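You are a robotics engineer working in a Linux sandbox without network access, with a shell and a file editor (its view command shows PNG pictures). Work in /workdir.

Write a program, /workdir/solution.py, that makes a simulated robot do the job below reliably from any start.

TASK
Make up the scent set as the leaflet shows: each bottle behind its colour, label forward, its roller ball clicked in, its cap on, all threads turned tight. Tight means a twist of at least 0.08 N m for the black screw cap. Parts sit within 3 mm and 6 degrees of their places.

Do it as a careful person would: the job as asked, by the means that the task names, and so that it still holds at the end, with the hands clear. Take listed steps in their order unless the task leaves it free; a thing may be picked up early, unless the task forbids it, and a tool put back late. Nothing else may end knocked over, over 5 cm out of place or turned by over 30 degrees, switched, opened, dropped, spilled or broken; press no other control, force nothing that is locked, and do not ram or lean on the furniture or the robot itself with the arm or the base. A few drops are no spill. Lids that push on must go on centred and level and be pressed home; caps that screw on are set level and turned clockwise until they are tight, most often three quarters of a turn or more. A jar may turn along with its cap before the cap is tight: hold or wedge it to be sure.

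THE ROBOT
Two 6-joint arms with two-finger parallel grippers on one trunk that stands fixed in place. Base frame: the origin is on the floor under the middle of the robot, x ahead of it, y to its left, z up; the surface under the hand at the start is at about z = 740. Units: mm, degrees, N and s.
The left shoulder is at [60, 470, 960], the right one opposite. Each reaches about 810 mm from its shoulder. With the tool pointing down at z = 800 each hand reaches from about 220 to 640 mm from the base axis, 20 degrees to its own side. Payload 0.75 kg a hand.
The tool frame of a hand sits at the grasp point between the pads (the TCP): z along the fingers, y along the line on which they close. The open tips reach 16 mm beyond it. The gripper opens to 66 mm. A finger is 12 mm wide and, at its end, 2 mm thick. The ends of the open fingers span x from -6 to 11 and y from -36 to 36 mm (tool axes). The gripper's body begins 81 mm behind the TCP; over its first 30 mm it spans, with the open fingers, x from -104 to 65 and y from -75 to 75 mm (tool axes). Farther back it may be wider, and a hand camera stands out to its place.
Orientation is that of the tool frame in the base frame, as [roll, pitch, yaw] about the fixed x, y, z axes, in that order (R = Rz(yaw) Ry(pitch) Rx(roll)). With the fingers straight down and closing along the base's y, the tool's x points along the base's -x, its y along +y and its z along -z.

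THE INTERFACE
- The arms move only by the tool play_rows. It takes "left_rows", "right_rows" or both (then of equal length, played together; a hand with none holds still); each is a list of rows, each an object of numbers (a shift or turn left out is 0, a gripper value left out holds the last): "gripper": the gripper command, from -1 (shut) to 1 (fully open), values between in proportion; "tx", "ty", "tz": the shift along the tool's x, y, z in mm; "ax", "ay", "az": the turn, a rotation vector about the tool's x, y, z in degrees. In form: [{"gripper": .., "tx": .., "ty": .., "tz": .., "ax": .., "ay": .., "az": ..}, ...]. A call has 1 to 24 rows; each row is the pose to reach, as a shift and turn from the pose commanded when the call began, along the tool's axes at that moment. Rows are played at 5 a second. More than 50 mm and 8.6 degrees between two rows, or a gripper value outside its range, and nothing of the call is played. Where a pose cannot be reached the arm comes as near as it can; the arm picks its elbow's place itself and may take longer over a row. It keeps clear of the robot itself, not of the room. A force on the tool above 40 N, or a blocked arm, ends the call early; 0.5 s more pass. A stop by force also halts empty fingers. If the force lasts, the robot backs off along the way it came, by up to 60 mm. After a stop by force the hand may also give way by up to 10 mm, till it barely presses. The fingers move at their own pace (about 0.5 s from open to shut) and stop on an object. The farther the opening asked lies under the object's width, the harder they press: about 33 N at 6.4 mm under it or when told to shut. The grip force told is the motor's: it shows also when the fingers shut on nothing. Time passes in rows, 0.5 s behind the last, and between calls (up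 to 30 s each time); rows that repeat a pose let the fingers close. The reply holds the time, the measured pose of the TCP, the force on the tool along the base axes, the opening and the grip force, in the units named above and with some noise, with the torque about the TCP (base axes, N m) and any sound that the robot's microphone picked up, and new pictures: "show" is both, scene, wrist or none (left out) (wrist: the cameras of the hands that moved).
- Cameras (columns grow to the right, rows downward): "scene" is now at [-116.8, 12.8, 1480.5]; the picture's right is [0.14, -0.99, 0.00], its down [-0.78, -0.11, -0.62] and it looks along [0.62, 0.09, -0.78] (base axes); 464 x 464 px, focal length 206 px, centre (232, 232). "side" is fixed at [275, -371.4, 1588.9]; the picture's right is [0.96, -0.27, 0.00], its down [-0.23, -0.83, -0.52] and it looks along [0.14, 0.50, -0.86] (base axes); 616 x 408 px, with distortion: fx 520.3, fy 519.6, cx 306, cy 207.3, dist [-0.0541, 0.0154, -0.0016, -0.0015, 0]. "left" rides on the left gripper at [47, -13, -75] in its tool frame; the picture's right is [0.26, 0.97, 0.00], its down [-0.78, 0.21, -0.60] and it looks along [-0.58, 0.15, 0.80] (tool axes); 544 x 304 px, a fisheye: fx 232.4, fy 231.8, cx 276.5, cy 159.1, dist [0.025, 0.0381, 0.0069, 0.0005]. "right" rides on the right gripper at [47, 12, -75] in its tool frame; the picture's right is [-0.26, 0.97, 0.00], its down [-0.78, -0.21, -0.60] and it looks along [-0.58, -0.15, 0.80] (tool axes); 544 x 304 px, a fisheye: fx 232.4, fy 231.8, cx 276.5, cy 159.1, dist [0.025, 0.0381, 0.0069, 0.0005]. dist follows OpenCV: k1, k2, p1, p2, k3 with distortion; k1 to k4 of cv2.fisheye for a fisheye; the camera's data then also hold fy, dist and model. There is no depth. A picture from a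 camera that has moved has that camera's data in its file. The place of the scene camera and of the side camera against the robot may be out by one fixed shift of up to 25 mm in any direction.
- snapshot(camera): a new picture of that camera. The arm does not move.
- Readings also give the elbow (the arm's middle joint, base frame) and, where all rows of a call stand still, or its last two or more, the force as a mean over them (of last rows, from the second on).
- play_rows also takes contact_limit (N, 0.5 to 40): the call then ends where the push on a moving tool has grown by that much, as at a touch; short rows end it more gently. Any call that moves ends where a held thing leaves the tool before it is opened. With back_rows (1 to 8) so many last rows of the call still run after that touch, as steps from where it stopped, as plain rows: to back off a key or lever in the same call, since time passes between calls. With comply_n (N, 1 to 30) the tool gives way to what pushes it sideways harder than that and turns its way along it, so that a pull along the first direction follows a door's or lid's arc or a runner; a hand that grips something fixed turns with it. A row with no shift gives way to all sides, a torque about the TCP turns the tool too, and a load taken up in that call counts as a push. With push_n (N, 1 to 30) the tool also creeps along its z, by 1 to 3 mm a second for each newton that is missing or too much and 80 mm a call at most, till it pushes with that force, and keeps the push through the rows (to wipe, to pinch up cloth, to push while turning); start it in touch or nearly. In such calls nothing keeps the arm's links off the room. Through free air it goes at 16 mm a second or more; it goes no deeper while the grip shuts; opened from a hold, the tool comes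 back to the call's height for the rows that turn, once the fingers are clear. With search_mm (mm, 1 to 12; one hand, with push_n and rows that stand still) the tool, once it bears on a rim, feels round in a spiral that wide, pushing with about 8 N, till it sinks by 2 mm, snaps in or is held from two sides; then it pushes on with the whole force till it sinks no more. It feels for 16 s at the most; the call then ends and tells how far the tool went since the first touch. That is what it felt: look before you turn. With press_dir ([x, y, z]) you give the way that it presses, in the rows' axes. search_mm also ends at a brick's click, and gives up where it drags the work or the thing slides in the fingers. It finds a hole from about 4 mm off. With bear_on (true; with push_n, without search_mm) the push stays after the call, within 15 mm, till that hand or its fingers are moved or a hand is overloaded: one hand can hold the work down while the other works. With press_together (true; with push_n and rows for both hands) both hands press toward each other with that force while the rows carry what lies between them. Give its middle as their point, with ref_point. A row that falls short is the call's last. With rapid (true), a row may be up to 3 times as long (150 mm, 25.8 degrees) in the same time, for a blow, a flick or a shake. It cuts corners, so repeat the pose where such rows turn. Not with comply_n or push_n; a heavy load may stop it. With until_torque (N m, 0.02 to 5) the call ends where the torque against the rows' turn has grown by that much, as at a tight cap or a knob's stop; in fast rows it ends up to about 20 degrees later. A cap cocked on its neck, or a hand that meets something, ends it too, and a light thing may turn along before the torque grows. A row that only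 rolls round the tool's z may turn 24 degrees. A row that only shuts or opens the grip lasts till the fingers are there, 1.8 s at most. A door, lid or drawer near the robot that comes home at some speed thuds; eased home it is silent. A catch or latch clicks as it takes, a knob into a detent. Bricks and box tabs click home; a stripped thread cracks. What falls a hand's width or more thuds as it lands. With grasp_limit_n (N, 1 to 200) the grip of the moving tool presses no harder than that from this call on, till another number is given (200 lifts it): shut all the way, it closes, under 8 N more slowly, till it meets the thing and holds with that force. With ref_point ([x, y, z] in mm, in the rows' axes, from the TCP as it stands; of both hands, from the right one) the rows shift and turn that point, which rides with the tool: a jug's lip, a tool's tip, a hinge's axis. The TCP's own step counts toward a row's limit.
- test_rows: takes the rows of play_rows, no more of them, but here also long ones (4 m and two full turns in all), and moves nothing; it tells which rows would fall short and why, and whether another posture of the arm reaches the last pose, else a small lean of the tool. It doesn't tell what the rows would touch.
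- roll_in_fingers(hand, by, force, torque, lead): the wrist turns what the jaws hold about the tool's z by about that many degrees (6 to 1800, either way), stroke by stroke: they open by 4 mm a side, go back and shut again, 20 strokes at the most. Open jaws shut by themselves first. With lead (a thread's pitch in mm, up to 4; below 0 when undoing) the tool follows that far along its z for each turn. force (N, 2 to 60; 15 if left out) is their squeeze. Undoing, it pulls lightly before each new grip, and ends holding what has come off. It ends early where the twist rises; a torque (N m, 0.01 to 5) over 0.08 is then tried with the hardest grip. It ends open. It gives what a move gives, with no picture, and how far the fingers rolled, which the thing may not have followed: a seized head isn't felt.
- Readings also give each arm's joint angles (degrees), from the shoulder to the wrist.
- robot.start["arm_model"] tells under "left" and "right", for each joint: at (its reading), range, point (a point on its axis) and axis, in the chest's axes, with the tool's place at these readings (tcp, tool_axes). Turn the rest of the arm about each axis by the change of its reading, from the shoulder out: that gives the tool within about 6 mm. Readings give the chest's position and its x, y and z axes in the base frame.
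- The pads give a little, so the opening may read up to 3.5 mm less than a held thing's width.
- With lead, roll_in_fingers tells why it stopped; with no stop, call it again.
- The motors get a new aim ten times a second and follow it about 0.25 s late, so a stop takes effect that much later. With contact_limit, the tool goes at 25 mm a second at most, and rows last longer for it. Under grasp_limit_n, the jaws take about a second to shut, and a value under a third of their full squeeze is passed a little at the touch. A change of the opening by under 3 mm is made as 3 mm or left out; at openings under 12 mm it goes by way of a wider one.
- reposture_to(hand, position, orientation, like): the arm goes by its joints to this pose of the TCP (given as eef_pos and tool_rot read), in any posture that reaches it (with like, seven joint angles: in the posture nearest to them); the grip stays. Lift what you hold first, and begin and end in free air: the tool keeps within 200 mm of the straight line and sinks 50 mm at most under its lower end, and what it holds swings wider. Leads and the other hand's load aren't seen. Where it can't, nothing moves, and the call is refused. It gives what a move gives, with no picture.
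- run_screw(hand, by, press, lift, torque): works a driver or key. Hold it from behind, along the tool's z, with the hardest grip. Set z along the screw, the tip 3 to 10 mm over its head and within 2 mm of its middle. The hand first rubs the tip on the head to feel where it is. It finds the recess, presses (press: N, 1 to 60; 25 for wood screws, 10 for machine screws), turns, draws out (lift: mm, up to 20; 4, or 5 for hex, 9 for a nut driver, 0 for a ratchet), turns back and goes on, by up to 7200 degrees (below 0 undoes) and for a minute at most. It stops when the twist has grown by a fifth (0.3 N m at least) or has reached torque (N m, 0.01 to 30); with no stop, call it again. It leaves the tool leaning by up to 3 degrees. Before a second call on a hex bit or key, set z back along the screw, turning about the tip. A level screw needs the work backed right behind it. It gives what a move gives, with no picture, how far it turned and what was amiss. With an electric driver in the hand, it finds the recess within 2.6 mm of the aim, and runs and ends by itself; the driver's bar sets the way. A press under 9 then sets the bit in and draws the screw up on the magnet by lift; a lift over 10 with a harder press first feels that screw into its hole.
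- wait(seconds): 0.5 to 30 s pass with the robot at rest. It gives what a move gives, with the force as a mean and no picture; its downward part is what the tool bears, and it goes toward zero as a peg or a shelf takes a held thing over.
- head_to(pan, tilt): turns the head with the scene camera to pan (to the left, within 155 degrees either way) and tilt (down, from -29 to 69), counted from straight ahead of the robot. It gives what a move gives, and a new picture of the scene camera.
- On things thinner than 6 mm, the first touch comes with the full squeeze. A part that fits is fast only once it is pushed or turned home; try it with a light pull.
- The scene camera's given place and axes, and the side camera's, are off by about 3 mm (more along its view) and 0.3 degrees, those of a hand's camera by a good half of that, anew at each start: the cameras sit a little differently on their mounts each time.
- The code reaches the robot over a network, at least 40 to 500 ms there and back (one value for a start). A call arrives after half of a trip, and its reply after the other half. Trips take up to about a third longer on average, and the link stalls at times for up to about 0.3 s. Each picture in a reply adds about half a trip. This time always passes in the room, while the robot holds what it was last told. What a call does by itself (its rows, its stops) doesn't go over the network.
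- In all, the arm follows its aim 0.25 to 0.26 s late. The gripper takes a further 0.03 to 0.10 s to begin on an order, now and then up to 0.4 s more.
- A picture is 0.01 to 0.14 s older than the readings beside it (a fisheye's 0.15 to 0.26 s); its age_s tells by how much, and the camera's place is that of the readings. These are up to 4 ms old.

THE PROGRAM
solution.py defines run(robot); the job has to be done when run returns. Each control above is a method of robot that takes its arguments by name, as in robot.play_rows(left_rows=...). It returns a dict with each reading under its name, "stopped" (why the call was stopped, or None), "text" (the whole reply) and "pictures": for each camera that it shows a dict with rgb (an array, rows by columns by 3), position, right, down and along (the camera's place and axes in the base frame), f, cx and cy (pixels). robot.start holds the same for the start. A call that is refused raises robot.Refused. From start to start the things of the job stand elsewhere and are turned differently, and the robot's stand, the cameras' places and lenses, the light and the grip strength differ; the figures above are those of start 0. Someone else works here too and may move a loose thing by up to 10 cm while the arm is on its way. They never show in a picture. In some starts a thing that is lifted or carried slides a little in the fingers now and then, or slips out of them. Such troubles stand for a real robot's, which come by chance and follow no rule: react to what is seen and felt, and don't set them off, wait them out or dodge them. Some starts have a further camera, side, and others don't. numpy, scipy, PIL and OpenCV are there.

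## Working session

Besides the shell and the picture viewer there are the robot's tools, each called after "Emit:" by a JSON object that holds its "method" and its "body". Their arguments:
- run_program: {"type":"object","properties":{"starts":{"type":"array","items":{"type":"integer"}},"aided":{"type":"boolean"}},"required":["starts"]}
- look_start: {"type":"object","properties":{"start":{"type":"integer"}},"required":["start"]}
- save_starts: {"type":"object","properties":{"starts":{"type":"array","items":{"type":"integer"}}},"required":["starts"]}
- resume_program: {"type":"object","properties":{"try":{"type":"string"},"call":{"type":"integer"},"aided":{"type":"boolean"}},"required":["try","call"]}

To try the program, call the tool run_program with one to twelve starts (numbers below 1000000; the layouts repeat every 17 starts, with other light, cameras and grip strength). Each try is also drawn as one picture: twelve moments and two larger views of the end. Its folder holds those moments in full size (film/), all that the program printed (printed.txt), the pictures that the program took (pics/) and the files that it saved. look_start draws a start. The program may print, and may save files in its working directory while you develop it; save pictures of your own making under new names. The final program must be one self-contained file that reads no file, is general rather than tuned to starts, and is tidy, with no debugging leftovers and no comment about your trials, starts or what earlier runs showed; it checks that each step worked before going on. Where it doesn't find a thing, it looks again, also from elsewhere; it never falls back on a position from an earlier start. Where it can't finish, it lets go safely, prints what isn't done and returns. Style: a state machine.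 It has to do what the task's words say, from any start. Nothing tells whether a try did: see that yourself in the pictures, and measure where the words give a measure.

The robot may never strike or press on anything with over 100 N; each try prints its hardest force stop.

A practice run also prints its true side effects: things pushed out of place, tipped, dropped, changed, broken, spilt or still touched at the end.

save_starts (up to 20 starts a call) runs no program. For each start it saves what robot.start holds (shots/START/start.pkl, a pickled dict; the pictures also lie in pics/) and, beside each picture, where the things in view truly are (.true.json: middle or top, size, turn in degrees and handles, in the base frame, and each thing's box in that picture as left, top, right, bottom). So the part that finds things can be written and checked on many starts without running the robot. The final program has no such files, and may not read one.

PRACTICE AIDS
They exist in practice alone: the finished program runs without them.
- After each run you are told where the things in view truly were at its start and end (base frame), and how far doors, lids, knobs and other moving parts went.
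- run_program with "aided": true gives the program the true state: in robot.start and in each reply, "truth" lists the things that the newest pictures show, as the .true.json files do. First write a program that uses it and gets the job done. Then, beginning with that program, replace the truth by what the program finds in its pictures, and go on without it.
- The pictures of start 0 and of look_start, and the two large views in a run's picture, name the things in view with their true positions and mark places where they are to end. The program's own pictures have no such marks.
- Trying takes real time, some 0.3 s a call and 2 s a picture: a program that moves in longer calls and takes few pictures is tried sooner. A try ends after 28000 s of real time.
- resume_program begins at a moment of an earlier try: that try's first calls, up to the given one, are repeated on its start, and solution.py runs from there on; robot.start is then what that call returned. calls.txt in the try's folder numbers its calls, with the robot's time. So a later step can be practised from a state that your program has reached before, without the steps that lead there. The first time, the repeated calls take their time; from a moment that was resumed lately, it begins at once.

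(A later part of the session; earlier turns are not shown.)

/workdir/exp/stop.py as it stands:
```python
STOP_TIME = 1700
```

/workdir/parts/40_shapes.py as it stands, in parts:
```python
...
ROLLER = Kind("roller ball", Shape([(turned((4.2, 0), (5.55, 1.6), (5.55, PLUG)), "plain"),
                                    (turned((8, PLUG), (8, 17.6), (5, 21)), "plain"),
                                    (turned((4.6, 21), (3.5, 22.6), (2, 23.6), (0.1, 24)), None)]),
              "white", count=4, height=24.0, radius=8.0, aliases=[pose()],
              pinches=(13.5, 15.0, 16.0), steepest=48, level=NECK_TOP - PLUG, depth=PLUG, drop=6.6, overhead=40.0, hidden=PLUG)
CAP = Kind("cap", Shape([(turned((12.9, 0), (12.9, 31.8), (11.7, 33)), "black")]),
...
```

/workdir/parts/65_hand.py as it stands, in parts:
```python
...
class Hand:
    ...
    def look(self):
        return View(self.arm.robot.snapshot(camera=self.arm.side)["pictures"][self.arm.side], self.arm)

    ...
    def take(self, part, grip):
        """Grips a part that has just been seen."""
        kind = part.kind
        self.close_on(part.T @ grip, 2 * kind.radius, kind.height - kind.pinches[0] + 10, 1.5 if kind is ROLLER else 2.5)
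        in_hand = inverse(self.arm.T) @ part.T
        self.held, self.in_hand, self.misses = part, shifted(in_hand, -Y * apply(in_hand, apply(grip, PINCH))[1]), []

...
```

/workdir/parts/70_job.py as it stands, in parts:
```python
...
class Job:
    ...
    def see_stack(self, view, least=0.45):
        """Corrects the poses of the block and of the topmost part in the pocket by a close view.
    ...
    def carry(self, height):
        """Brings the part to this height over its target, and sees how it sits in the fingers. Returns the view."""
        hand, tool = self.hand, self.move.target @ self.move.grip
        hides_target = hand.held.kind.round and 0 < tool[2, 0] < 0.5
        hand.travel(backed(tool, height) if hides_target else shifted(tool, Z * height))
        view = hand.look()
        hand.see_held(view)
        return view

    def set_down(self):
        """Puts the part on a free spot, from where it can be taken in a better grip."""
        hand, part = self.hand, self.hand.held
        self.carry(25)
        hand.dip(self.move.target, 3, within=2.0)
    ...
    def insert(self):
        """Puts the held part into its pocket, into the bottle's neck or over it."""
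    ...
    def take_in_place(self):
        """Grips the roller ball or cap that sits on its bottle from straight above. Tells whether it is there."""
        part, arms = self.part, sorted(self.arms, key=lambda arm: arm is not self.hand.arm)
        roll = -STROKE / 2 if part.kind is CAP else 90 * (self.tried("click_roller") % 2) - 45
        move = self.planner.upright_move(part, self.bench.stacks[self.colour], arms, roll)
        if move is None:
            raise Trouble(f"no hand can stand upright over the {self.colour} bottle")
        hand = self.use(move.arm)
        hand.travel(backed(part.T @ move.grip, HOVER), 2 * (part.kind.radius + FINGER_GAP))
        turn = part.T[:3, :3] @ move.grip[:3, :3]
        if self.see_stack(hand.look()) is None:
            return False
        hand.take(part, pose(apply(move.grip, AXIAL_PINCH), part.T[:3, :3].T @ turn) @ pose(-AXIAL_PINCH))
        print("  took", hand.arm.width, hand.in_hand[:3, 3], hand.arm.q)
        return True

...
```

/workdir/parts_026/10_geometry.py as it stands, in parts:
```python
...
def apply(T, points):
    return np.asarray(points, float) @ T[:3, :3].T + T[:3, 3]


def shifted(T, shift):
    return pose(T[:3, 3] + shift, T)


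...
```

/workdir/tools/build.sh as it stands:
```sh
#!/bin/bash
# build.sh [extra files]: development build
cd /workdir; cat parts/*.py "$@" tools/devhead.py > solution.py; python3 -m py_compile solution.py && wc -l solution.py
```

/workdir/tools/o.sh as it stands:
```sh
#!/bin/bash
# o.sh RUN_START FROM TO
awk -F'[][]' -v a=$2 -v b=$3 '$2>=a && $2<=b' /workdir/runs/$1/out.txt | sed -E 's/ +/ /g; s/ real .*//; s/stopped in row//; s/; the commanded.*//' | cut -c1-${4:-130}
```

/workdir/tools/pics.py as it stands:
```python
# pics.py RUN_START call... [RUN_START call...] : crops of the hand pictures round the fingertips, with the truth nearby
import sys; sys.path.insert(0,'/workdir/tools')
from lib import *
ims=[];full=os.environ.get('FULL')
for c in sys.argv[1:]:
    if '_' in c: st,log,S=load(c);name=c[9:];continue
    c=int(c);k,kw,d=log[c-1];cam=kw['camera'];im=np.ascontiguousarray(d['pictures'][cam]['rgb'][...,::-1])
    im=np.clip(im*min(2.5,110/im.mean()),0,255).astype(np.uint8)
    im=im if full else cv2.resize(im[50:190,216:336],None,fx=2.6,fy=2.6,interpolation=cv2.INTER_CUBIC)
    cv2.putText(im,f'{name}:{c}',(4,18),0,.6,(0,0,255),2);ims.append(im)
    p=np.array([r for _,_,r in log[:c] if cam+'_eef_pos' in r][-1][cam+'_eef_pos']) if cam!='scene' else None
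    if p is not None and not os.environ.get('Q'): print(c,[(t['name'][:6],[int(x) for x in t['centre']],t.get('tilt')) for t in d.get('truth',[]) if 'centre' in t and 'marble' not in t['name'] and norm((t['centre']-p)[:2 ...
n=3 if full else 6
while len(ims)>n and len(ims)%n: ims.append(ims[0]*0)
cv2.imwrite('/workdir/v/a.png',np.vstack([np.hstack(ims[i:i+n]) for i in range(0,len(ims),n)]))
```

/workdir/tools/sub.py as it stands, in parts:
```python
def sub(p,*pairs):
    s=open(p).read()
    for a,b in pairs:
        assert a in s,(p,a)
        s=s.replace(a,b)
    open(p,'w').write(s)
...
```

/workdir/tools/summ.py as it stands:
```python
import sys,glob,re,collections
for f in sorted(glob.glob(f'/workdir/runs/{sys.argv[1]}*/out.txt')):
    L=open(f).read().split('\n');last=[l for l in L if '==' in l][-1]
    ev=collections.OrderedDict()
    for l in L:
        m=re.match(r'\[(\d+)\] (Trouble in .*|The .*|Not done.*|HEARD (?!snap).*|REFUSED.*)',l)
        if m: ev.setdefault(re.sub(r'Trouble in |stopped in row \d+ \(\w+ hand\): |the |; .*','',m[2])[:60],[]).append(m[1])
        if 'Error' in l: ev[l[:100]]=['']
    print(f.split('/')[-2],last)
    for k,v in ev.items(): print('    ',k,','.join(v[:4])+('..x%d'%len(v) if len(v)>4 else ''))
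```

```bash
cd /workdir && python3 - <<'E'
import sys; sys.path.insert(0,'tools')
from sub import *
sub('parts/40_shapes.py',("pinches=(13.5, 15.0, 16.0)","pinches=(14.0, 15.0, 16.0)"))
sub('parts/70_job.py',("""        if self.see_stack(hand.look()) is None:
            return False
        hand.take(""","""        view = hand.look()
        height = self.see_stack(view)
        if height is None:
            return False
        if part.kind is ROLLER and height < 5:  # it rests on its bead, which gives its distance better than the camera does
            ray = apply(part.T, Z * part.kind.pinches[0]) - view.eye
            part.T = shifted(part.T, ray / ray[2] * (part.kind.depth - part.kind.drop - height))
        hand.take("""))
E
tools/build.sh exp/stop.py
```

```text
2195 solution.py
```

Emit:
{"method": "run_program", "body": {"starts": [187,188,190,192,194,195,197,198,199,200,203], "aided": true}}

```text
start 187: the program ran to its end; ended at 968 s after 542 calls; force stops 0; side effects: none; picture: runs/029_start187/film.png
truly, at the start (base frame, mm): marble tester block middle [440.0, 109.0, 769.0], turned 13.0 degrees; pink scent bottle middle [420.0, 325.0, 790.0], turned -96.0 degrees; green scent bottle middle [500.0, 266.0, 790.0], turned 153.0 degrees; purple scent bottle middle [405.0, 269.0, 790.0], turned 75.0 degrees; orange scent bottle middle [510.0, 327.0, 790.0], turned -93.0 degrees; roller ball middle [408.0, -105.0, 768.0], turned -89.0 degrees; black screw cap middle [401.0, -170.0, 769.0], turned -89.0 degrees; roller ball middle [452.0, -104.0, 768.0], turned -89.0 degrees; black screw cap middle [451.0, -181.0, 769.0], turned -89.0 degrees; roller ball middle [496.0, -103.0, 768.0], turned -89.0 degrees; black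 screw cap middle [501.0, -168.0, 769.0], turned -89.0 degrees; roller ball middle [540.0, -102.0, 768.0], turned -89.0 degrees; black screw cap middle [551.0, -179.0, 769.0], turned -89.0 degrees; blue work board middle [470.0, 76.0, 752.0], turned -89.0 degrees; scent set leaflet middle [707.0, 86.0, 873.0], turned -83.0 degrees
truly, at the end (base frame, mm): marble tester block middle [270.0, -21.0, 757.0], turned 88.0 degrees; pink scent bottle middle [258.0, -103.0, 787.0], turned 86.0 degrees; green scent bottle middle [260.0, -48.0, 787.0], turned 176.0 degrees; purple scent bottle middle [261.0, 7.0, 787.0], turned 86.0 degrees; orange scent bottle middle [263.0, 62.0, 787.0], turned 86.0 degrees; roller ball middle [258.0, -103.0, 829.0], turned -17.0 degrees; black screw cap middle [258.0, -103.0, 829.0], turned 164.0 degrees; roller ball middle [260.0, -48.0, 829.0], turned 178.0 degrees; black screw cap middle [260.0, -48.0, 829.0], turned 163.0 degrees; roller ball middle [261.0, 7.0, 829.0], turned -106.0 degrees; black screw cap middle [261.0, 7.0, 829.0], turned -165.0 degrees; roller ball middle [263.0, 62.0, 829.0], turned -19.0 degrees; black screw cap middle [263.0, 62.0, 829.0], turned 161.0 degrees; towel middle [640.0, 516.0, 766.0], its own corners [[648.0, 424.0, 743.0], [702.0, 512.0, 743.0], [690.0, 630.0, 743.0], [588.0, 437.0, 773.0]], 20% lying open; yellow t-shirt middle [702.0, -384.0, 778.0], its own corners (two of the hem, then the upper outer ends) [[784.0, -374.0, 745.0], [713.0, -387.0, 745.0], [656.0, -282.0, 745.0], [761.0, -457.0, 745.0]], the middle of its top edge [617.0, -362.0, 747.0], 20% lying open; white washing tub middle [705.0, -374.0, 775.0], turned 91.0 degrees

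start 188: the program ran to its end; ended at 867 s after 505 calls; force stops 0; side effects: none; picture: runs/029_start188/film.png
truly, at the start (base frame, mm): marble tester block middle [476.0, 85.0, 769.0], turned 153.0 degrees; pink scent bottle middle [474.0, 265.0, 790.0], turned -101.0 degrees; green scent bottle middle [558.0, 184.0, 790.0], turned -89.0 degrees; purple scent bottle middle [468.0, 190.0, 790.0], turned -85.0 degrees; orange scent bottle middle [564.0, 259.0, 790.0], turned -98.0 degrees; roller ball middle [421.0, -162.0, 768.0], turned -94.0 degrees; black screw cap middle [407.0, -226.0, 769.0], turned -94.0 degrees; roller ball middle [465.0, -165.0, 768.0], turned -94.0 degrees; black screw cap middle [456.0, -242.0, 769.0], turned -94.0 degrees; roller ball middle [509.0, -169.0, 768.0], turned -94.0 degrees; black screw cap middle [507.0, -234.0, 769.0], turned -94.0 degrees; roller ball middle [553.0, -172.0, 768.0], turned -94.0 degrees; black screw cap middle [556.0, -249.0, 769.0], turned -94.0 degrees; blue work board middle [500.0, 13.0, 752.0], turned -94.0 degrees; scent set leaflet middle [714.0, -73.0, 873.0], turned -95.0 degrees
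truly, at the end (base frame, mm): marble tester block middle [266.0, -23.0, 757.0], turned 92.0 degrees; pink scent bottle middle [260.0, -105.0, 787.0], turned 90.0 degrees; green scent bottle middle [258.0, -51.0, 787.0], turned 90.0 degrees; purple scent bottle middle [256.0, 4.0, 788.0], turned 90.0 degrees; orange scent bottle middle [253.0, 59.0, 787.0], turned 90.0 degrees; roller ball middle [260.0, -105.0, 829.0], turned -34.0 degrees; black screw cap middle [260.0, -105.0, 829.0], turned -171.0 degrees; roller ball middle [258.0, -51.0, 829.0], turned 176.0 degrees; black screw cap middle [258.0, -51.0, 829.0], turned 145.0 degrees; roller ball middle [256.0, 4.0, 829.0], turned -93.0 degrees; black screw cap middle [256.0, 4.0, 829.0], turned 179.0 degrees; roller ball middle [253.0, 59.0, 829.0], turned -6.0 degrees; black screw cap middle [253.0, 59.0, 829.0], turned 159.0 degrees; yellow t-shirt middle [686.0, -468.0, 778.0], its own corners (two of the hem, then the upper outer ends) [[769.0, -465.0, 745.0], [697.0, -472.0, 745.0], [650.0, -362.0, 745.0], [739.0, -546.0, 745.0]], the middle of its top edge [604.0, -437.0, 747.0], 20% lying open; white washing tub middle [691.0, -458.0, 775.0], turned 86.0 degrees; towel middle [712.0, 434.0, 766.0], its own corners [[710.0, 341.0, 743.0], [773.0, 424.0, 743.0], [772.0, 542.0, 743.0], [653.0, 361.0, 773.0]], 20% lying open

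start 190: the program ran to its end; ended at 972 s after 595 calls; force stops 0; side effects: none; picture: runs/029_start190/film.png
truly, at the start (base frame, mm): marble tester block middle [453.0, 154.0, 769.0], turned -143.0 degrees; pink scent bottle middle [426.0, 367.0, 790.0], turned 53.0 degrees; green scent bottle middle [522.0, 305.0, 790.0], turned 70.0 degrees; purple scent bottle middle [444.0, 307.0, 790.0], turned -79.0 degrees; orange scent bottle middle [532.0, 385.0, 790.0], turned -92.0 degrees; roller ball middle [434.0, -49.0, 768.0], turned -88.0 degrees; black screw cap middle [426.0, -114.0, 769.0], turned -88.0 degrees; roller ball middle [478.0, -47.0, 768.0], turned -88.0 degrees; black screw cap middle [477.0, -124.0, 769.0], turned -88.0 degrees; roller ball middle [522.0, -46.0, 768.0], turned -88.0 degrees; black screw cap middle [526.0, -111.0, 769.0], turned -88.0 degrees; roller ball middle [566.0, -45.0, 768.0], turned -88.0 degrees; black screw cap middle [577.0, -121.0, 769.0], turned -88.0 degrees; blue work board middle [494.0, 133.0, 752.0], turned -88.0 degrees
truly, at the end (base frame, mm): marble tester block middle [267.0, -25.0, 757.0], turned -94.0 degrees; pink scent bottle middle [282.0, 57.0, 787.0], turned -97.0 degrees; green scent bottle middle [278.0, 2.0, 787.0], turned -97.0 degrees; purple scent bottle middle [274.0, -53.0, 787.0], turned -97.0 degrees; orange scent bottle middle [270.0, -107.0, 787.0], turned -97.0 degrees; roller ball middle [282.0, 57.0, 829.0], turned -3.0 degrees; black screw cap middle [282.0, 57.0, 829.0], turned 73.0 degrees; roller ball middle [278.0, 2.0, 829.0], turned 29.0 degrees; black screw cap middle [278.0, 2.0, 829.0], turned 130.0 degrees; roller ball middle [274.0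, -53.0, 829.0], turned 45.0 degrees; black screw cap middle [274.0, -53.0, 829.0], turned 119.0 degrees; roller ball middle [270.0, -107.0, 829.0], turned 145.0 degrees; black screw cap middle [270.0, -107.0, 829.0], turned 161.0 degrees; towel middle [661.0, 575.0, 766.0], its own corners [[669.0, 482.0, 743.0], [723.0, 571.0, 743.0], [710.0, 688.0, 743.0], [610.0, 495.0, 773.0]], 20% lying open; blue work board middle [494.0, 133.0, 752.0], turned -88.0 degrees

start 192: the program ran to its end; ended at 1002 s after 566 calls; force stops 0; side effects: none; picture: runs/029_start192/film.png
truly, at the start (base frame, mm): marble tester block middle [419.0, 76.0, 770.0], turned -112.0 degrees; pink scent bottle middle [433.0, 325.0, 790.0], turned -95.0 degrees; green scent bottle middle [516.0, 249.0, 790.0], turned 27.0 degrees; purple scent bottle middle [436.0, 250.0, 790.0], turned -79.0 degrees; orange scent bottle middle [517.0, 347.0, 790.0], turned -115.0 degrees; roller ball middle [428.0, -106.0, 768.0], turned -88.0 degrees; black screw cap middle [422.0, -171.0, 769.0], turned -88.0 degrees; roller ball middle [472.0, -104.0, 768.0], turned -88.0 degrees; black screw cap middle [472.0, -181.0, 769.0], turned -88.0 degrees; roller ball middle [516.0, -102.0, 768.0], turned -88.0 degrees; black screw cap middle [522.0, -167.0, 769.0], turned -88.0 degrees; roller ball middle [560.0, -101.0, 768.0], turned -88.0 degrees; black screw cap middle [572.0, -177.0, 769.0], turned -88.0 degrees; blue work board middle [487.0, 77.0, 752.0], turned -88.0 degrees; scent set leaflet middle [725.0, 93.0, 873.0], turned -95.0 degrees
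truly, at the end (base frame, mm): marble tester block middle [263.0, -20.0, 757.0], turned -88.0 degrees; pink scent bottle middle [269.0, 62.0, 787.0], turned -91.0 degrees; green scent bottle middle [271.0, 8.0, 787.0], turned -90.0 degrees; purple scent bottle middle [272.0, -48.0, 787.0], turned -89.0 degrees; orange scent bottle middle [275.0, -102.0, 787.0], turned -90.0 degrees; roller ball middle [269.0, 62.0, 829.0], turned 46.0 degrees; black screw cap middle [269.0, 62.0, 829.0], turned 153.0 degrees; roller ball middle [271.0, 8.0, 829.0], turned 47.0 degrees; black screw cap middle [271.0, 8.0, 829.0], turned 166.0 degrees; roller ball middle [272.0, -48.0, 829.0], turned 166.0 degrees; black screw cap middle [272.0, -48.0, 829.0], turned 122.0 degrees; roller ball middle [275.0, -102.0, 829.0], turned 164.0 degrees; black screw cap middle [275.0, -102.0, 829.0], turned -16.0 degrees; towel middle [650.0, 519.0, 766.0], its own corners [[659.0, 427.0, 743.0], [712.0, 516.0, 743.0], [698.0, 634.0, 743.0], [600.0, 440.0, 773.0]], 20% lying open; yellow t-shirt middle [726.0, -380.0, 778.0], its own corners (two of the hem, then the upper outer ends) [[808.0, -368.0, 745.0], [738.0, -383.0, 745.0], [678.0, -279.0, 745.0], [787.0, -451.0, 745.0]], the middle of its top edge [641.0, -359.0, 747.0], 20% lying open

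start 194: the program ran to its end; ended at 1163 s after 749 calls; force stops 0; side effects: none; picture: runs/029_start194/film.png
truly, at the start (base frame, mm): marble tester block middle [436.0, 141.0, 767.0], turned -60.0 degrees; pink scent bottle middle [486.0, 367.0, 790.0], turned -95.0 degrees; green scent bottle middle [578.0, 295.0, 790.0], turned -83.0 degrees; purple scent bottle middle [488.0, 292.0, 790.0], turned -79.0 degrees; orange scent bottle middle [590.0, 353.0, 790.0], turned -12.0 degrees; roller ball middle [479.0, -64.0, 768.0], turned -88.0 degrees; black screw cap middle [472.0, -129.0, 769.0], turned -88.0 degrees; roller ball middle [523.0, -62.0, 768.0], turned -88.0 degrees; black screw cap middle [523.0, -139.0, 769.0], turned -88.0 degrees; roller ball middle [567.0, -61.0, 768.0], turned -88.0 degrees; black screw cap middle [572.0, -126.0, 769.0], turned -88.0 degrees; roller ball middle [611.0, -59.0, 768.0], turned -88.0 degrees; black screw cap middle [623.0, -136.0, 769.0], turned -88.0 degrees; blue work board middle [539.0, 118.0, 752.0], turned -88.0 degrees
truly, at the end (base frame, mm): marble tester block middle [268.0, -21.0, 757.0], turned -88.0 degrees; pink scent bottle middle [274.0, 62.0, 787.0], turned -91.0 degrees; green scent bottle middle [276.0, 7.0, 787.0], turned -90.0 degrees; purple scent bottle middle [278.0, -48.0, 787.0], turned -90.0 degrees; orange scent bottle middle [280.0, -103.0, 787.0], turned -90.0 degrees; roller ball middle [274.0, 62.0, 829.0], turned -21.0 degrees; black screw cap middle [274.0, 62.0, 829.0], turned 136.0 degrees; roller ball middle [276.0, 7.0, 829.0], turned -117.0 degrees; black screw cap middle [276.0, 7.0, 829.0], turned 123.0 degrees; roller ball middle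 [280.0, -103.0, 829.0], turned 133.0 degrees; black screw cap middle [278.0, -48.0, 829.0], turned 150.0 degrees; roller ball middle [278.0, -48.0, 829.0], turned -131.0 degrees; black screw cap middle [280.0, -103.0, 829.0], turned 152.0 degrees

start 195: the program ran to its end; ended at 972 s after 560 calls; force stops 0; side effects: none; picture: runs/029_start195/film.png
truly, at the start (base frame, mm): marble tester block middle [445.0, 128.0, 769.0], turned -163.0 degrees; pink scent bottle middle [419.0, 330.0, 790.0], turned -93.0 degrees; green scent bottle middle [514.0, 242.0, 790.0], turned 88.0 degrees; purple scent bottle middle [425.0, 255.0, 790.0], turned -77.0 degrees; orange scent bottle middle [489.0, 345.0, 790.0], turned -26.0 degrees; roller ball middle [432.0, -100.0, 768.0], turned -86.0 degrees; black screw cap middle [428.0, -166.0, 769.0], turned -86.0 degrees; roller ball middle [475.0, -97.0, 768.0], turned -86.0 degrees; black screw cap middle [478.0, -174.0, 769.0], turned -86.0 degrees; roller ball middle [519.0, -94.0, 768.0], turned -86.0 degrees; black screw cap middle [527.0, -158.0, 769.0], turned -86.0 degrees; roller ball middle [563.0, -90.0, 768.0], turned -86.0 degrees; black screw cap middle [578.0, -166.0, 769.0], turned -86.0 degrees; blue work board middle [484.0, 84.0, 752.0], turned -86.0 degrees
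truly, at the end (base frame, mm): marble tester block middle [259.0, -26.0, 757.0], turned -97.0 degrees; pink scent bottle middle [277.0, 55.0, 787.0], turned -98.0 degrees; green scent bottle middle [271.0, 1.0, 788.0], turned -99.0 degrees; purple scent bottle middle [264.0, -54.0, 787.0], turned -98.0 degrees; orange scent bottle middle [258.0, -109.0, 787.0], turned -99.0 degrees; roller ball middle [277.0, 55.0, 829.0], turned 25.0 degrees; black screw cap middle [277.0, 55.0, 829.0], turned 129.0 degrees; roller ball middle [271.0, 1.0, 829.0], turned 58.0 degrees; black screw cap middle [271.0, 1.0, 829.0], turned 157.0 degrees; roller ball middle [264.0, -54.0, 829.0], turned 144.0 degrees; black screw cap middle [264.0, -54.0, 829.0], turned 130.0 degrees; roller ball middle [258.0, -109.0, 829.0], turned 131.0 degrees; black screw cap middle [258.0, -109.0, 829.0], turned 176.0 degrees; towel middle [629.0, 533.0, 766.0], its own corners [[642.0, 441.0, 743.0], [691.0, 532.0, 743.0], [673.0, 649.0, 743.0], [582.0, 451.0, 773.0]], 20% lying open

start 197: the program ran to its end; ended at 1118 s after 671 calls; force stops 0; side effects: none; picture: runs/029_start197/film.png
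truly, at the start (base frame, mm): marble tester block middle [469.0, 46.0, 769.0], turned -163.0 degrees; pink scent bottle middle [471.0, 305.0, 790.0], turned -100.0 degrees; green scent bottle middle [538.0, 225.0, 790.0], turned -162.0 degrees; purple scent bottle middle [467.0, 230.0, 790.0], turned -84.0 degrees; orange scent bottle middle [544.0, 319.0, 790.0], turned -75.0 degrees; roller ball middle [425.0, -123.0, 768.0], turned -93.0 degrees; black screw cap middle [412.0, -187.0, 769.0], turned -93.0 degrees; roller ball middle [469.0, -126.0, 768.0], turned -93.0 degrees; black screw cap middle [462.0, -202.0, 769.0], turned -93.0 degrees; roller ball middle [513.0, -128.0, 768.0], turned -93.0 degrees; black screw cap middle [520.0, -205.0, 765.0], turned -153.0 degrees; roller ball middle [557.0, -131.0, 768.0], turned -93.0 degrees; black screw cap middle [561.0, -208.0, 769.0], turned -93.0 degrees; blue work board middle [502.0, 53.0, 752.0], turned -93.0 degrees
truly, at the end (base frame, mm): marble tester block middle [268.0, -20.0, 757.0], turned -90.0 degrees; pink scent bottle middle [278.0, 62.0, 787.0], turned -93.0 degrees; green scent bottle middle [277.0, 7.0, 787.0], turned -93.0 degrees; purple scent bottle middle [277.0, -48.0, 787.0], turned -92.0 degrees; orange scent bottle middle [277.0, -103.0, 787.0], turned -93.0 degrees; roller ball middle [278.0, 62.0, 829.0], turned -171.0 degrees; black screw cap middle [278.0, 62.0, 829.0], turned 166.0 degrees; roller ball middle [277.0, 7.0, 829.0], turned 67.0 degrees; black screw cap middle [277.0, 7.0, 829.0], turned 143.0 degrees; roller ball middle [277.0, -48.0, 829.0], turned 173.0 degrees; black screw cap middle [277.0, -48.0, 829.0], turned -103.0 degrees; roller ball middle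 [277.0, -103.0, 829.0], turned 157.0 degrees; black screw cap middle [277.0, -103.0, 829.0], turned -8.0 degrees; yellow t-shirt middle [695.0, -425.0, 778.0], its own corners (two of the hem, then the upper outer ends) [[778.0, -421.0, 745.0], [706.0, -429.0, 745.0], [657.0, -320.0, 745.0], [749.0, -502.0, 745.0]], the middle of its top edge [612.0, -395.0, 747.0], 20% lying open; white washing tub middle [700.0, -415.0, 775.0], turned 87.0 degrees; towel middle [706.0, 478.0, 766.0], its own corners [[707.0, 385.0, 743.0], [768.0, 469.0, 743.0], [765.0, 587.0, 743.0], [649.0, 403.0, 773.0]], 20% lying open

start 198: the program ran to its end; ended at 1072 s after 565 calls; force stops 0; side effects: none; picture: runs/029_start198/film.png
truly, at the start (base frame, mm): marble tester block middle [459.0, -47.0, 769.0], turned 16.0 degrees; pink scent bottle middle [466.0, 251.0, 790.0], turned -102.0 degrees; green scent bottle middle [548.0, 168.0, 790.0], turned -90.0 degrees; purple scent bottle middle [459.0, 176.0, 790.0], turned -86.0 degrees; orange scent bottle middle [545.0, 262.0, 790.0], turned 103.0 degrees; roller ball middle [404.0, -175.0, 768.0], turned -95.0 degrees; black screw cap middle [389.0, -239.0, 769.0], turned -95.0 degrees; roller ball middle [448.0, -179.0, 768.0], turned -95.0 degrees; black screw cap middle [438.0, -256.0, 769.0], turned -95.0 degrees; roller ball middle [492.0, -183.0, 768.0], turned -95.0 degrees; black screw cap middle [489.0, -248.0, 769.0], turned -95.0 degrees; roller ball middle [536.0, -187.0, 768.0], turned -95.0 degrees; black screw cap middle [537.0, -265.0, 769.0], turned -95.0 degrees; blue work board middle [487.0, -2.0, 752.0], turned -95.0 degrees; yellow t-shirt middle [663.0, -486.0, 778.0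], its own corners (two of the hem, then the upper outer ends) [[746.0, -485.0, 745.0], [674.0, -491.0, 745.0], [629.0, -380.0, 745.0], [714.0, -565.0, 745.0]], the middle of its top edge [582.0, -454.0, 747.0], 20% lying open
truly, at the end (base frame, mm): marble tester block middle [263.0, -22.0, 757.0], turned 74.0 degrees; pink scent bottle middle [231.0, -98.0, 787.0], turned 71.0 degrees; green scent bottle middle [246.0, -46.0, 788.0], turned 71.0 degrees; purple scent bottle middle [262.0, 7.0, 787.0], turned 71.0 degrees; orange scent bottle middle [277.0, 60.0, 787.0], turned 71.0 degrees; roller ball middle [231.0, -98.0, 829.0], turned -40.0 degrees; black screw cap middle [231.0, -98.0, 829.0], turned 127.0 degrees; roller ball middle [246.0, -46.0, 829.0], turned -29.0 degrees; black screw cap middle [246.0, -46.0, 829.0], turned 140.0 degrees; roller ball middle [262.0, 7.0, 829.0], turned -85.0 degrees; black screw cap middle [262.0, 7.0, 829.0], turned 155.0 degrees; roller ball middle [277.0, 60.0, 829.0], turned 7.0 degrees; black screw cap middle [277.0, 60.0, 829.0], turned 86.0 degrees; yellow t-shirt middle [663.0, -486.0, 778.0], its own corners (two of the hem, then the upper outer ends) [[746.0, -485.0, 745.0], [674.0, -491.0, 745.0], [629.0, -380.0, 745.0], [714.0, -565.0, 745.0]], the middle of its top edge [582.0, -454.0, 747.0], 20% lying open; white washing tub middle [668.0, -476.0, 775.0], turned 85.0 degrees; towel middle [707.0, 415.0, 766.0], its own corners [[704.0, 322.0, 743.0], [768.0, 404.0, 743.0], [770.0, 522.0, 743.0], [646.0, 343.0, 773.0]], 20% lying open

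start 199: the program ran to its end; ended at 792 s after 493 calls; force stops 0; side effects: none; picture: runs/029_start199/film.png
truly, at the start (base frame, mm): marble tester block middle [433.0, 111.0, 769.0], turned 26.0 degrees; pink scent bottle middle [443.0, 380.0, 790.0], turned -98.0 degrees; green scent bottle middle [516.0, 311.0, 790.0], turned 108.0 degrees; purple scent bottle middle [443.0, 305.0, 790.0], turned -82.0 degrees; orange scent bottle middle [533.0, 380.0, 790.0], turned -95.0 degrees; roller ball middle [418.0, -49.0, 768.0], turned -91.0 degrees; black screw cap middle [409.0, -114.0, 769.0], turned -91.0 degrees; roller ball middle [462.0, -50.0, 768.0], turned -91.0 degrees; black screw cap middle [459.0, -127.0, 769.0], turned -91.0 degrees; roller ball middle [506.0, -50.0, 768.0], turned -91.0 degrees; black screw cap middle [509.0, -115.0, 769.0], turned -91.0 degrees; roller ball middle [550.0, -51.0, 768.0], turned -91.0 degrees; black screw cap middle [558.0, -128.0, 769.0], turned -91.0 degrees; blue work board middle [486.0, 130.0, 752.0], turned -91.0 degrees; scent set leaflet middle [722.0, 106.0, 873.0], turned -84.0 degrees
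truly, at the end (base frame, mm): marble tester block middle [259.0, -18.0, 757.0], turned 87.0 degrees; pink scent bottle middle [246.0, -100.0, 787.0], turned 85.0 degrees; green scent bottle middle [248.0, -45.0, 787.0], turned 84.0 degrees; purple scent bottle middle [251.0, 10.0, 787.0], turned 85.0 degrees; orange scent bottle middle [254.0, 65.0, 787.0], turned 84.0 degrees; roller ball middle [246.0, -100.0, 829.0], turned 158.0 degrees; black screw cap middle [246.0, -100.0, 829.0], turned 159.0 degrees; roller ball middle [248.0, -45.0, 829.0], turned 143.0 degrees; black screw cap middle [248.0, -45.0, 829.0], turned 161.0 degrees; roller ball middle [251.0, 10.0, 829.0], turned -142.0 degrees; black screw cap middle [251.0, 10.0, 829.0], turned 128.0 degrees; roller ball middle [254.0, 65.0, 829.0], turned -22.0 degrees; black screw cap middle [254.0, 65.0, 829.0], turned 128.0 degrees; towel middle [669.0, 564.0, 766.0], its own corners [[674.0, 472.0, 743.0], [731.0, 558.0, 743.0], [723.0, 676.0, 743.0], [616.0, 487.0, 773.0]], 20% lying open; blue work board middle [485.0, 130.0, 752.0], turned -91.0 degrees; yellow t-shirt middle [703.0, -337.0, 778.0], its own corners (two of the hem, then the upper outer ends) [[785.0, -330.0, 745.0], [714.0, -341.0, 745.0], [660.0, -234.0, 745.0], [760.0, -412.0, 745.0]], the middle of its top edge [618.0, -312.0, 747.0], 20% lying open

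start 200: the program ran to its end; ended at 1075 s after 545 calls; force stops 0; side effects: none; picture: runs/029_start200/film.png
truly, at the start (base frame, mm): marble tester block middle [455.0, -31.0, 769.0], turned 1.0 degrees; pink scent bottle middle [402.0, 323.0, 790.0], turned -93.0 degrees; green scent bottle middle [497.0, 255.0, 790.0], turned -81.0 degrees; purple scent bottle middle [407.0, 248.0, 790.0], turned -77.0 degrees; orange scent bottle middle [491.0, 330.0, 790.0], turned -90.0 degrees; roller ball middle [411.0, -107.0, 768.0], turned -86.0 degrees; black screw cap middle [407.0, -173.0, 769.0], turned -86.0 degrees; roller ball middle [455.0, -104.0, 768.0], turned -86.0 degrees; black screw cap middle [463.0, -189.0, 765.0], turned 172.0 degrees; roller ball middle [499.0, -101.0, 768.0], turned -86.0 degrees; black screw cap middle [507.0, -166.0, 769.0], turned -86.0 degrees; roller ball middle [543.0, -98.0, 768.0], turned -86.0 degrees; black screw cap middle [557.0, -174.0, 769.0], turned -86.0 degrees; blue work board middle [464.0, 77.0, 752.0], turned -86.0 degrees; scent set leaflet middle [689.0, 101.0, 873.0], turned -82.0 degrees
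truly, at the end (base frame, mm): marble tester block middle [264.0, -26.0, 757.0], turned 85.0 degrees; pink scent bottle middle [248.0, -107.0, 787.0], turned 83.0 degrees; green scent bottle middle [253.0, -52.0, 787.0], turned 82.0 degrees; purple scent bottle middle [258.0, 3.0, 787.0], turned 82.0 degrees; orange scent bottle middle [263.0, 57.0, 787.0], turned 82.0 degrees; roller ball middle [248.0, -107.0, 829.0], turned -5.0 degrees; black screw cap middle [253.0, -52.0, 829.0], turned 130.0 degrees; roller ball middle [253.0, -52.0, 829.0], turned 175.0 degrees; black screw cap middle [248.0, -107.0, 829.0], turned -54.0 degrees; roller ball middle [258.0, 3.0, 829.0], turned -125.0 degrees; black screw cap middle [258.0, 3.0, 829.0], turned 132.0 degrees; roller ball middle [263.0, 57.0, 829.0], turned -21.0 degrees; black screw cap middle [263.0, 57.0, 829.0], turned 146.0 degrees; towel middle [612.0, 525.0, 766.0], its own corners [[625.0, 433.0, 743.0], [674.0, 524.0, 743.0], [657.0, 641.0, 743.0], [565.0, 443.0, 773.0]], 20% lying open

start 203: the program ran to its end; ended at 1703 s after 860 calls; force stops 0; side effects: none; picture: runs/029_start203/film.png
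truly, at the start (base frame, mm): marble tester block middle [432.0, 160.0, 769.0], turned -121.0 degrees; pink scent bottle middle [468.0, 393.0, 790.0], turned -98.0 degrees; green scent bottle middle [561.0, 304.0, 790.0], turned 115.0 degrees; purple scent bottle middle [467.0, 318.0, 790.0], turned -82.0 degrees; orange scent bottle middle [558.0, 391.0, 790.0], turned -95.0 degrees; roller ball middle [438.0, -37.0, 768.0], turned -91.0 degrees; black screw cap middle [427.0, -102.0, 769.0], turned -91.0 degrees; roller ball middle [482.0, -38.0, 768.0], turned -91.0 degrees; black screw cap middle [477.0, -115.0, 769.0], turned -91.0 degrees; roller ball middle [526.0, -39.0, 768.0], turned -91.0 degrees; black screw cap middle [527.0, -104.0, 769.0], turned -91.0 degrees; roller ball middle [570.0, -40.0, 768.0], turned -91.0 degrees; black screw cap middle [577.0, -117.0, 769.0], turned -91.0 degrees; blue work board middle [508.0, 142.0, 752.0], turned -91.0 degrees; scent set leaflet middle [722.0, 214.0, 873.0], turned -90.0 degrees
truly, at the end (base frame, mm): marble tester block middle [267.0, -15.0, 757.0], turned -90.0 degrees; pink scent bottle middle [276.0, 68.0, 787.0], turned -92.0 degrees; green scent bottle middle [491.0, 82.0, 767.0], turned -54.0 degrees; purple scent bottle middle [275.0, -42.0, 787.0], turned -92.0 degrees; orange scent bottle middle [275.0, -97.0, 787.0], turned -93.0 degrees; roller ball middle [276.0, 68.0, 829.0], turned -63.0 degrees; black screw cap middle [276.0, 68.0, 829.0], turned 130.0 degrees; roller ball middle [275.0, -42.0, 829.0], turned 145.0 degrees; black screw cap middle [275.0, -42.0, 829.0], turned 133.0 degrees; roller ball middle [275.0, -97.0, 829.0], turned 146.0 degrees; black screw cap middle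 [275.0, -97.0, 829.0], turned 116.0 degrees; roller ball middle [569.0, -40.0, 768.0], turned -91.0 degrees; black screw cap middle [577.0, -117.0, 769.0], turned -91.0 degrees; blue work board middle [508.0, 142.0, 752.0], turned -91.0 degrees
```

```bash
cd /workdir && python3 tools/summ.py 029 | cut -c1-200 | head -60; grep -E "green bottle|examine|green t" runs/029_start187/out.txt | cut -c1-150 | head -14
```

```text
029_start187 [541] == finish orange t=962 real 1636 cpu 21
029_start188 [504] == finish orange t=862 real 1493 cpu 20
     The cap is not where it was. 333
029_start190 [594] == finish orange t=967 real 1646 cpu 27
     click_roller: roller ball has not clicked in 245,264
     The cap is not where it was. 349
029_start192 [565] == finish orange t=996 real 1661 cpu 22
029_start194 [748] == finish orange t=1158 real 2015 cpu 26
     insert: roller ball does not go into its place 254,356,378,400..x5
029_start195 [559] == finish orange t=967 real 1659 cpu 23
029_start197 [670] == finish orange t=1113 real 1857 cpu 32
     slide_block: fingers closed to 0 mm on a thing of 25 mm 195
029_start198 [563] == finish orange t=1063 real 1801 cpu 22
     The cap is not where it was. 452
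029_start199 [492] == finish orange t=787 real 1401 cpu 21
029_start200 [544] == finish orange t=1070 real 1822 cpu 21
029_start203 [859] == finish orange t=1698 real 2571 cpu 65
     insert: left arm fell short: held thing left tool 113
     The green bottle is not where it was. 116,180,211,247..x7
     find: no green bottle is to be seen 302,443,501
     examine: it is not clear which way green bottle faces 535,536,537,537
     click_roller: roller ball has not clicked in 630
     The cap is not where it was. 739
     Not done for green bottle: standing it in its pocket, clicki 860
[35] found green bottle [500.41 268.91 789.47] 0 [ 0.34 -2.   -0.91  0.  ]
[82] == examine pink t=153 real 282 cpu 11
[85] examine [ 1.6  -1.    0.   -0.82]
[115] == examine green t=206 real 367 cpu 12
[117]   see green bottle 0.86 [-1.36  1.42  0.6   0.   -0.    1.43]
[117] examine [ 0.   -0.04 -2.   -0.91]
[119]   see green bottle 0.83 [ 0.09 -0.13 -0.04 -0.   -0.   -0.39]
[119] examine [ 0.   -0.62 -2.   -0.91]
[119] == fetch green t=212 real 375 cpu 12
[121]   see green bottle 0.72 [-0.19 -1.04  0.19 -0.   -0.    0.17]
[129] took green bottle left 26.9 [ 1.99  0.07 58.95] [ 1.  0. 59.]
[130] == insert green t=226 real 396 cpu 12
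[142] == seat_bottle green t=246 real 429 cpu 12
[148]   stack green bottle 0.89 [0.14 0.46 0.32]
```

```bash
cd /workdir && FULL=1 Q=1 python3 tools/pics.py 029_start187 117 119 121 029_start203 112 118 120 2>&1 | tail -3; tools/o.sh 029_start203 95 305 | cut -c1-140 | head -70
```

```text
    c=int(c);k,kw,d=log[c-1];cam=kw['camera'];im=np.ascontiguousarray(d['pictures'][cam]['rgb'][...,::-1])
                                 ~~^^^^^^^^^^
KeyError: 'camera'
[95] held 0.88 0.88 [-0.09 0.64 -0.21 -0.52 -0.2 -0.22]
[97] dipped [-0.92 1.66 -5.41] 4.3 2
[97] == seat_bottle pink t=156
[103] block 0.99 [ 0.22 -0.11 0.18 -0. -0. 0. ]
[103] stack pink bottle 1.0 [-1.1 -0.39 0.16]
[103] == choose pink t=163
[103] == examine green t=163
[105] see green bottle 0.99 [-2.3 -0.51 0.04 0. -0. 6.65]
[105] examine [ 0. -1.73 -0.65 -1. ]
[105] == fetch green t=167
[107] see green bottle 0.99 [-0.12 0.29 0.2 -0. -0. -0.49]
[110] took green bottle left 27.0 [ 0.2 -0.15 60.02] [ 1. 0. 59.]
[111] == insert green t=174
[113] STOPPED play_rows  7 (left hand): the held thing left the tool
[113] Trouble in insert: the left arm fell short:  7 (left hand): the held thing left the tool
[113] == recover green t=182
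[116] The green bottle is not where it was.
[116] == find green t=185
[118] block 0.95 [ 0.93 0.35 -0.29 0. -0. 0.02]
[118] stack green bottle 0.16 [-0.62 0. 31.09]
[120] block 0.94 [-1.35 -0.77 0.29 -0. -0. -0.11]
[120] stack green bottle 0.08 [0.08 0.02 1.21]
[126] found green bottle [363.04 33.99 751.3 ] 89 [0. 0. 0. 0.]
[126] == choose green t=207
[126] == examine green t=207
[129] see green bottle 0.76 [-1.61 2.76 1.72 0.44 -0.13 0.55]
[129] examine [ 0. 0. -1. -1.]
[132] see green bottle 0.78 [ 0.21 -1.29 -0.65 -0.23 -0.46 -0.17]
[132] examine [ 0. -1. -2. -1.]
[132] == fetch green t=223
[134] see green bottle 0.69 [-1.14 1.11 -0.92 0.05 0.69 -0.32]
[138] took green bottle left 27.0 [45.97 -0.1 17.4 ] [46.75 0. 17.81]
[139] == set_down green t=236
[141] held 0.74 0.74 [ 1.2 -0.15 -4.22 0.21 3.42 -0.46]
[143] held 0.74 0.74 [-0.57 -0.26 2.65 0. -3.03 -0.16]
[150] == choose green t=250
[150] == fetch green t=250
[154] see green bottle 0.64 [ 1.08 -0.56 2.72 -1.72 -0.44 0.19]
[159] took green bottle left 27.0 [-34.01 -0.07 44.73] [-33.18 -0. 43.78]
[160] == set_down green t=267
[163] held 0.32 0.32 [-0.33 0.26 -0.65 0.01 -0.87 -0.22]
[165] held 0.36 0.36 [-0.04 0.05 0.02 -0.05 -0.12 -0.02]
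[177] == choose green t=291
[177] == fetch green t=291
[180] see green bottle 0.43 [ 4.2 -0.31 0.31 -0. -0. -10.28]
[180] The green bottle is not where it was.
[180] == find green t=296
[207] found green bottle [449.92 80.04 765.93] 90 [ 0. 0. 0. -1.]
[207] == choose green t=361
[207] == examine green t=361
[211] see green bottle 0.18 [ 16.48 -10. 0.08 -0.01 -0.02 -12.9 ]
[211] The green bottle is not where it was.
[211] == find green t=373
[245] found green bottle [457.43 39.26 766.52] 90 [0. 0. 0. 0.]
[245] == choose green t=456
[245] == examine green t=456
[247] see green bottle 0.29 [13.51 14.09 0.05 0.06 -0.16 18.13]
[247] The green bottle is not where it was.
[247] == find green t=462
[302] Trouble in find: no green bottle is to be seen
[302] == recover green t=606
[303] == choose green t=608
[303] == find green t=608
```

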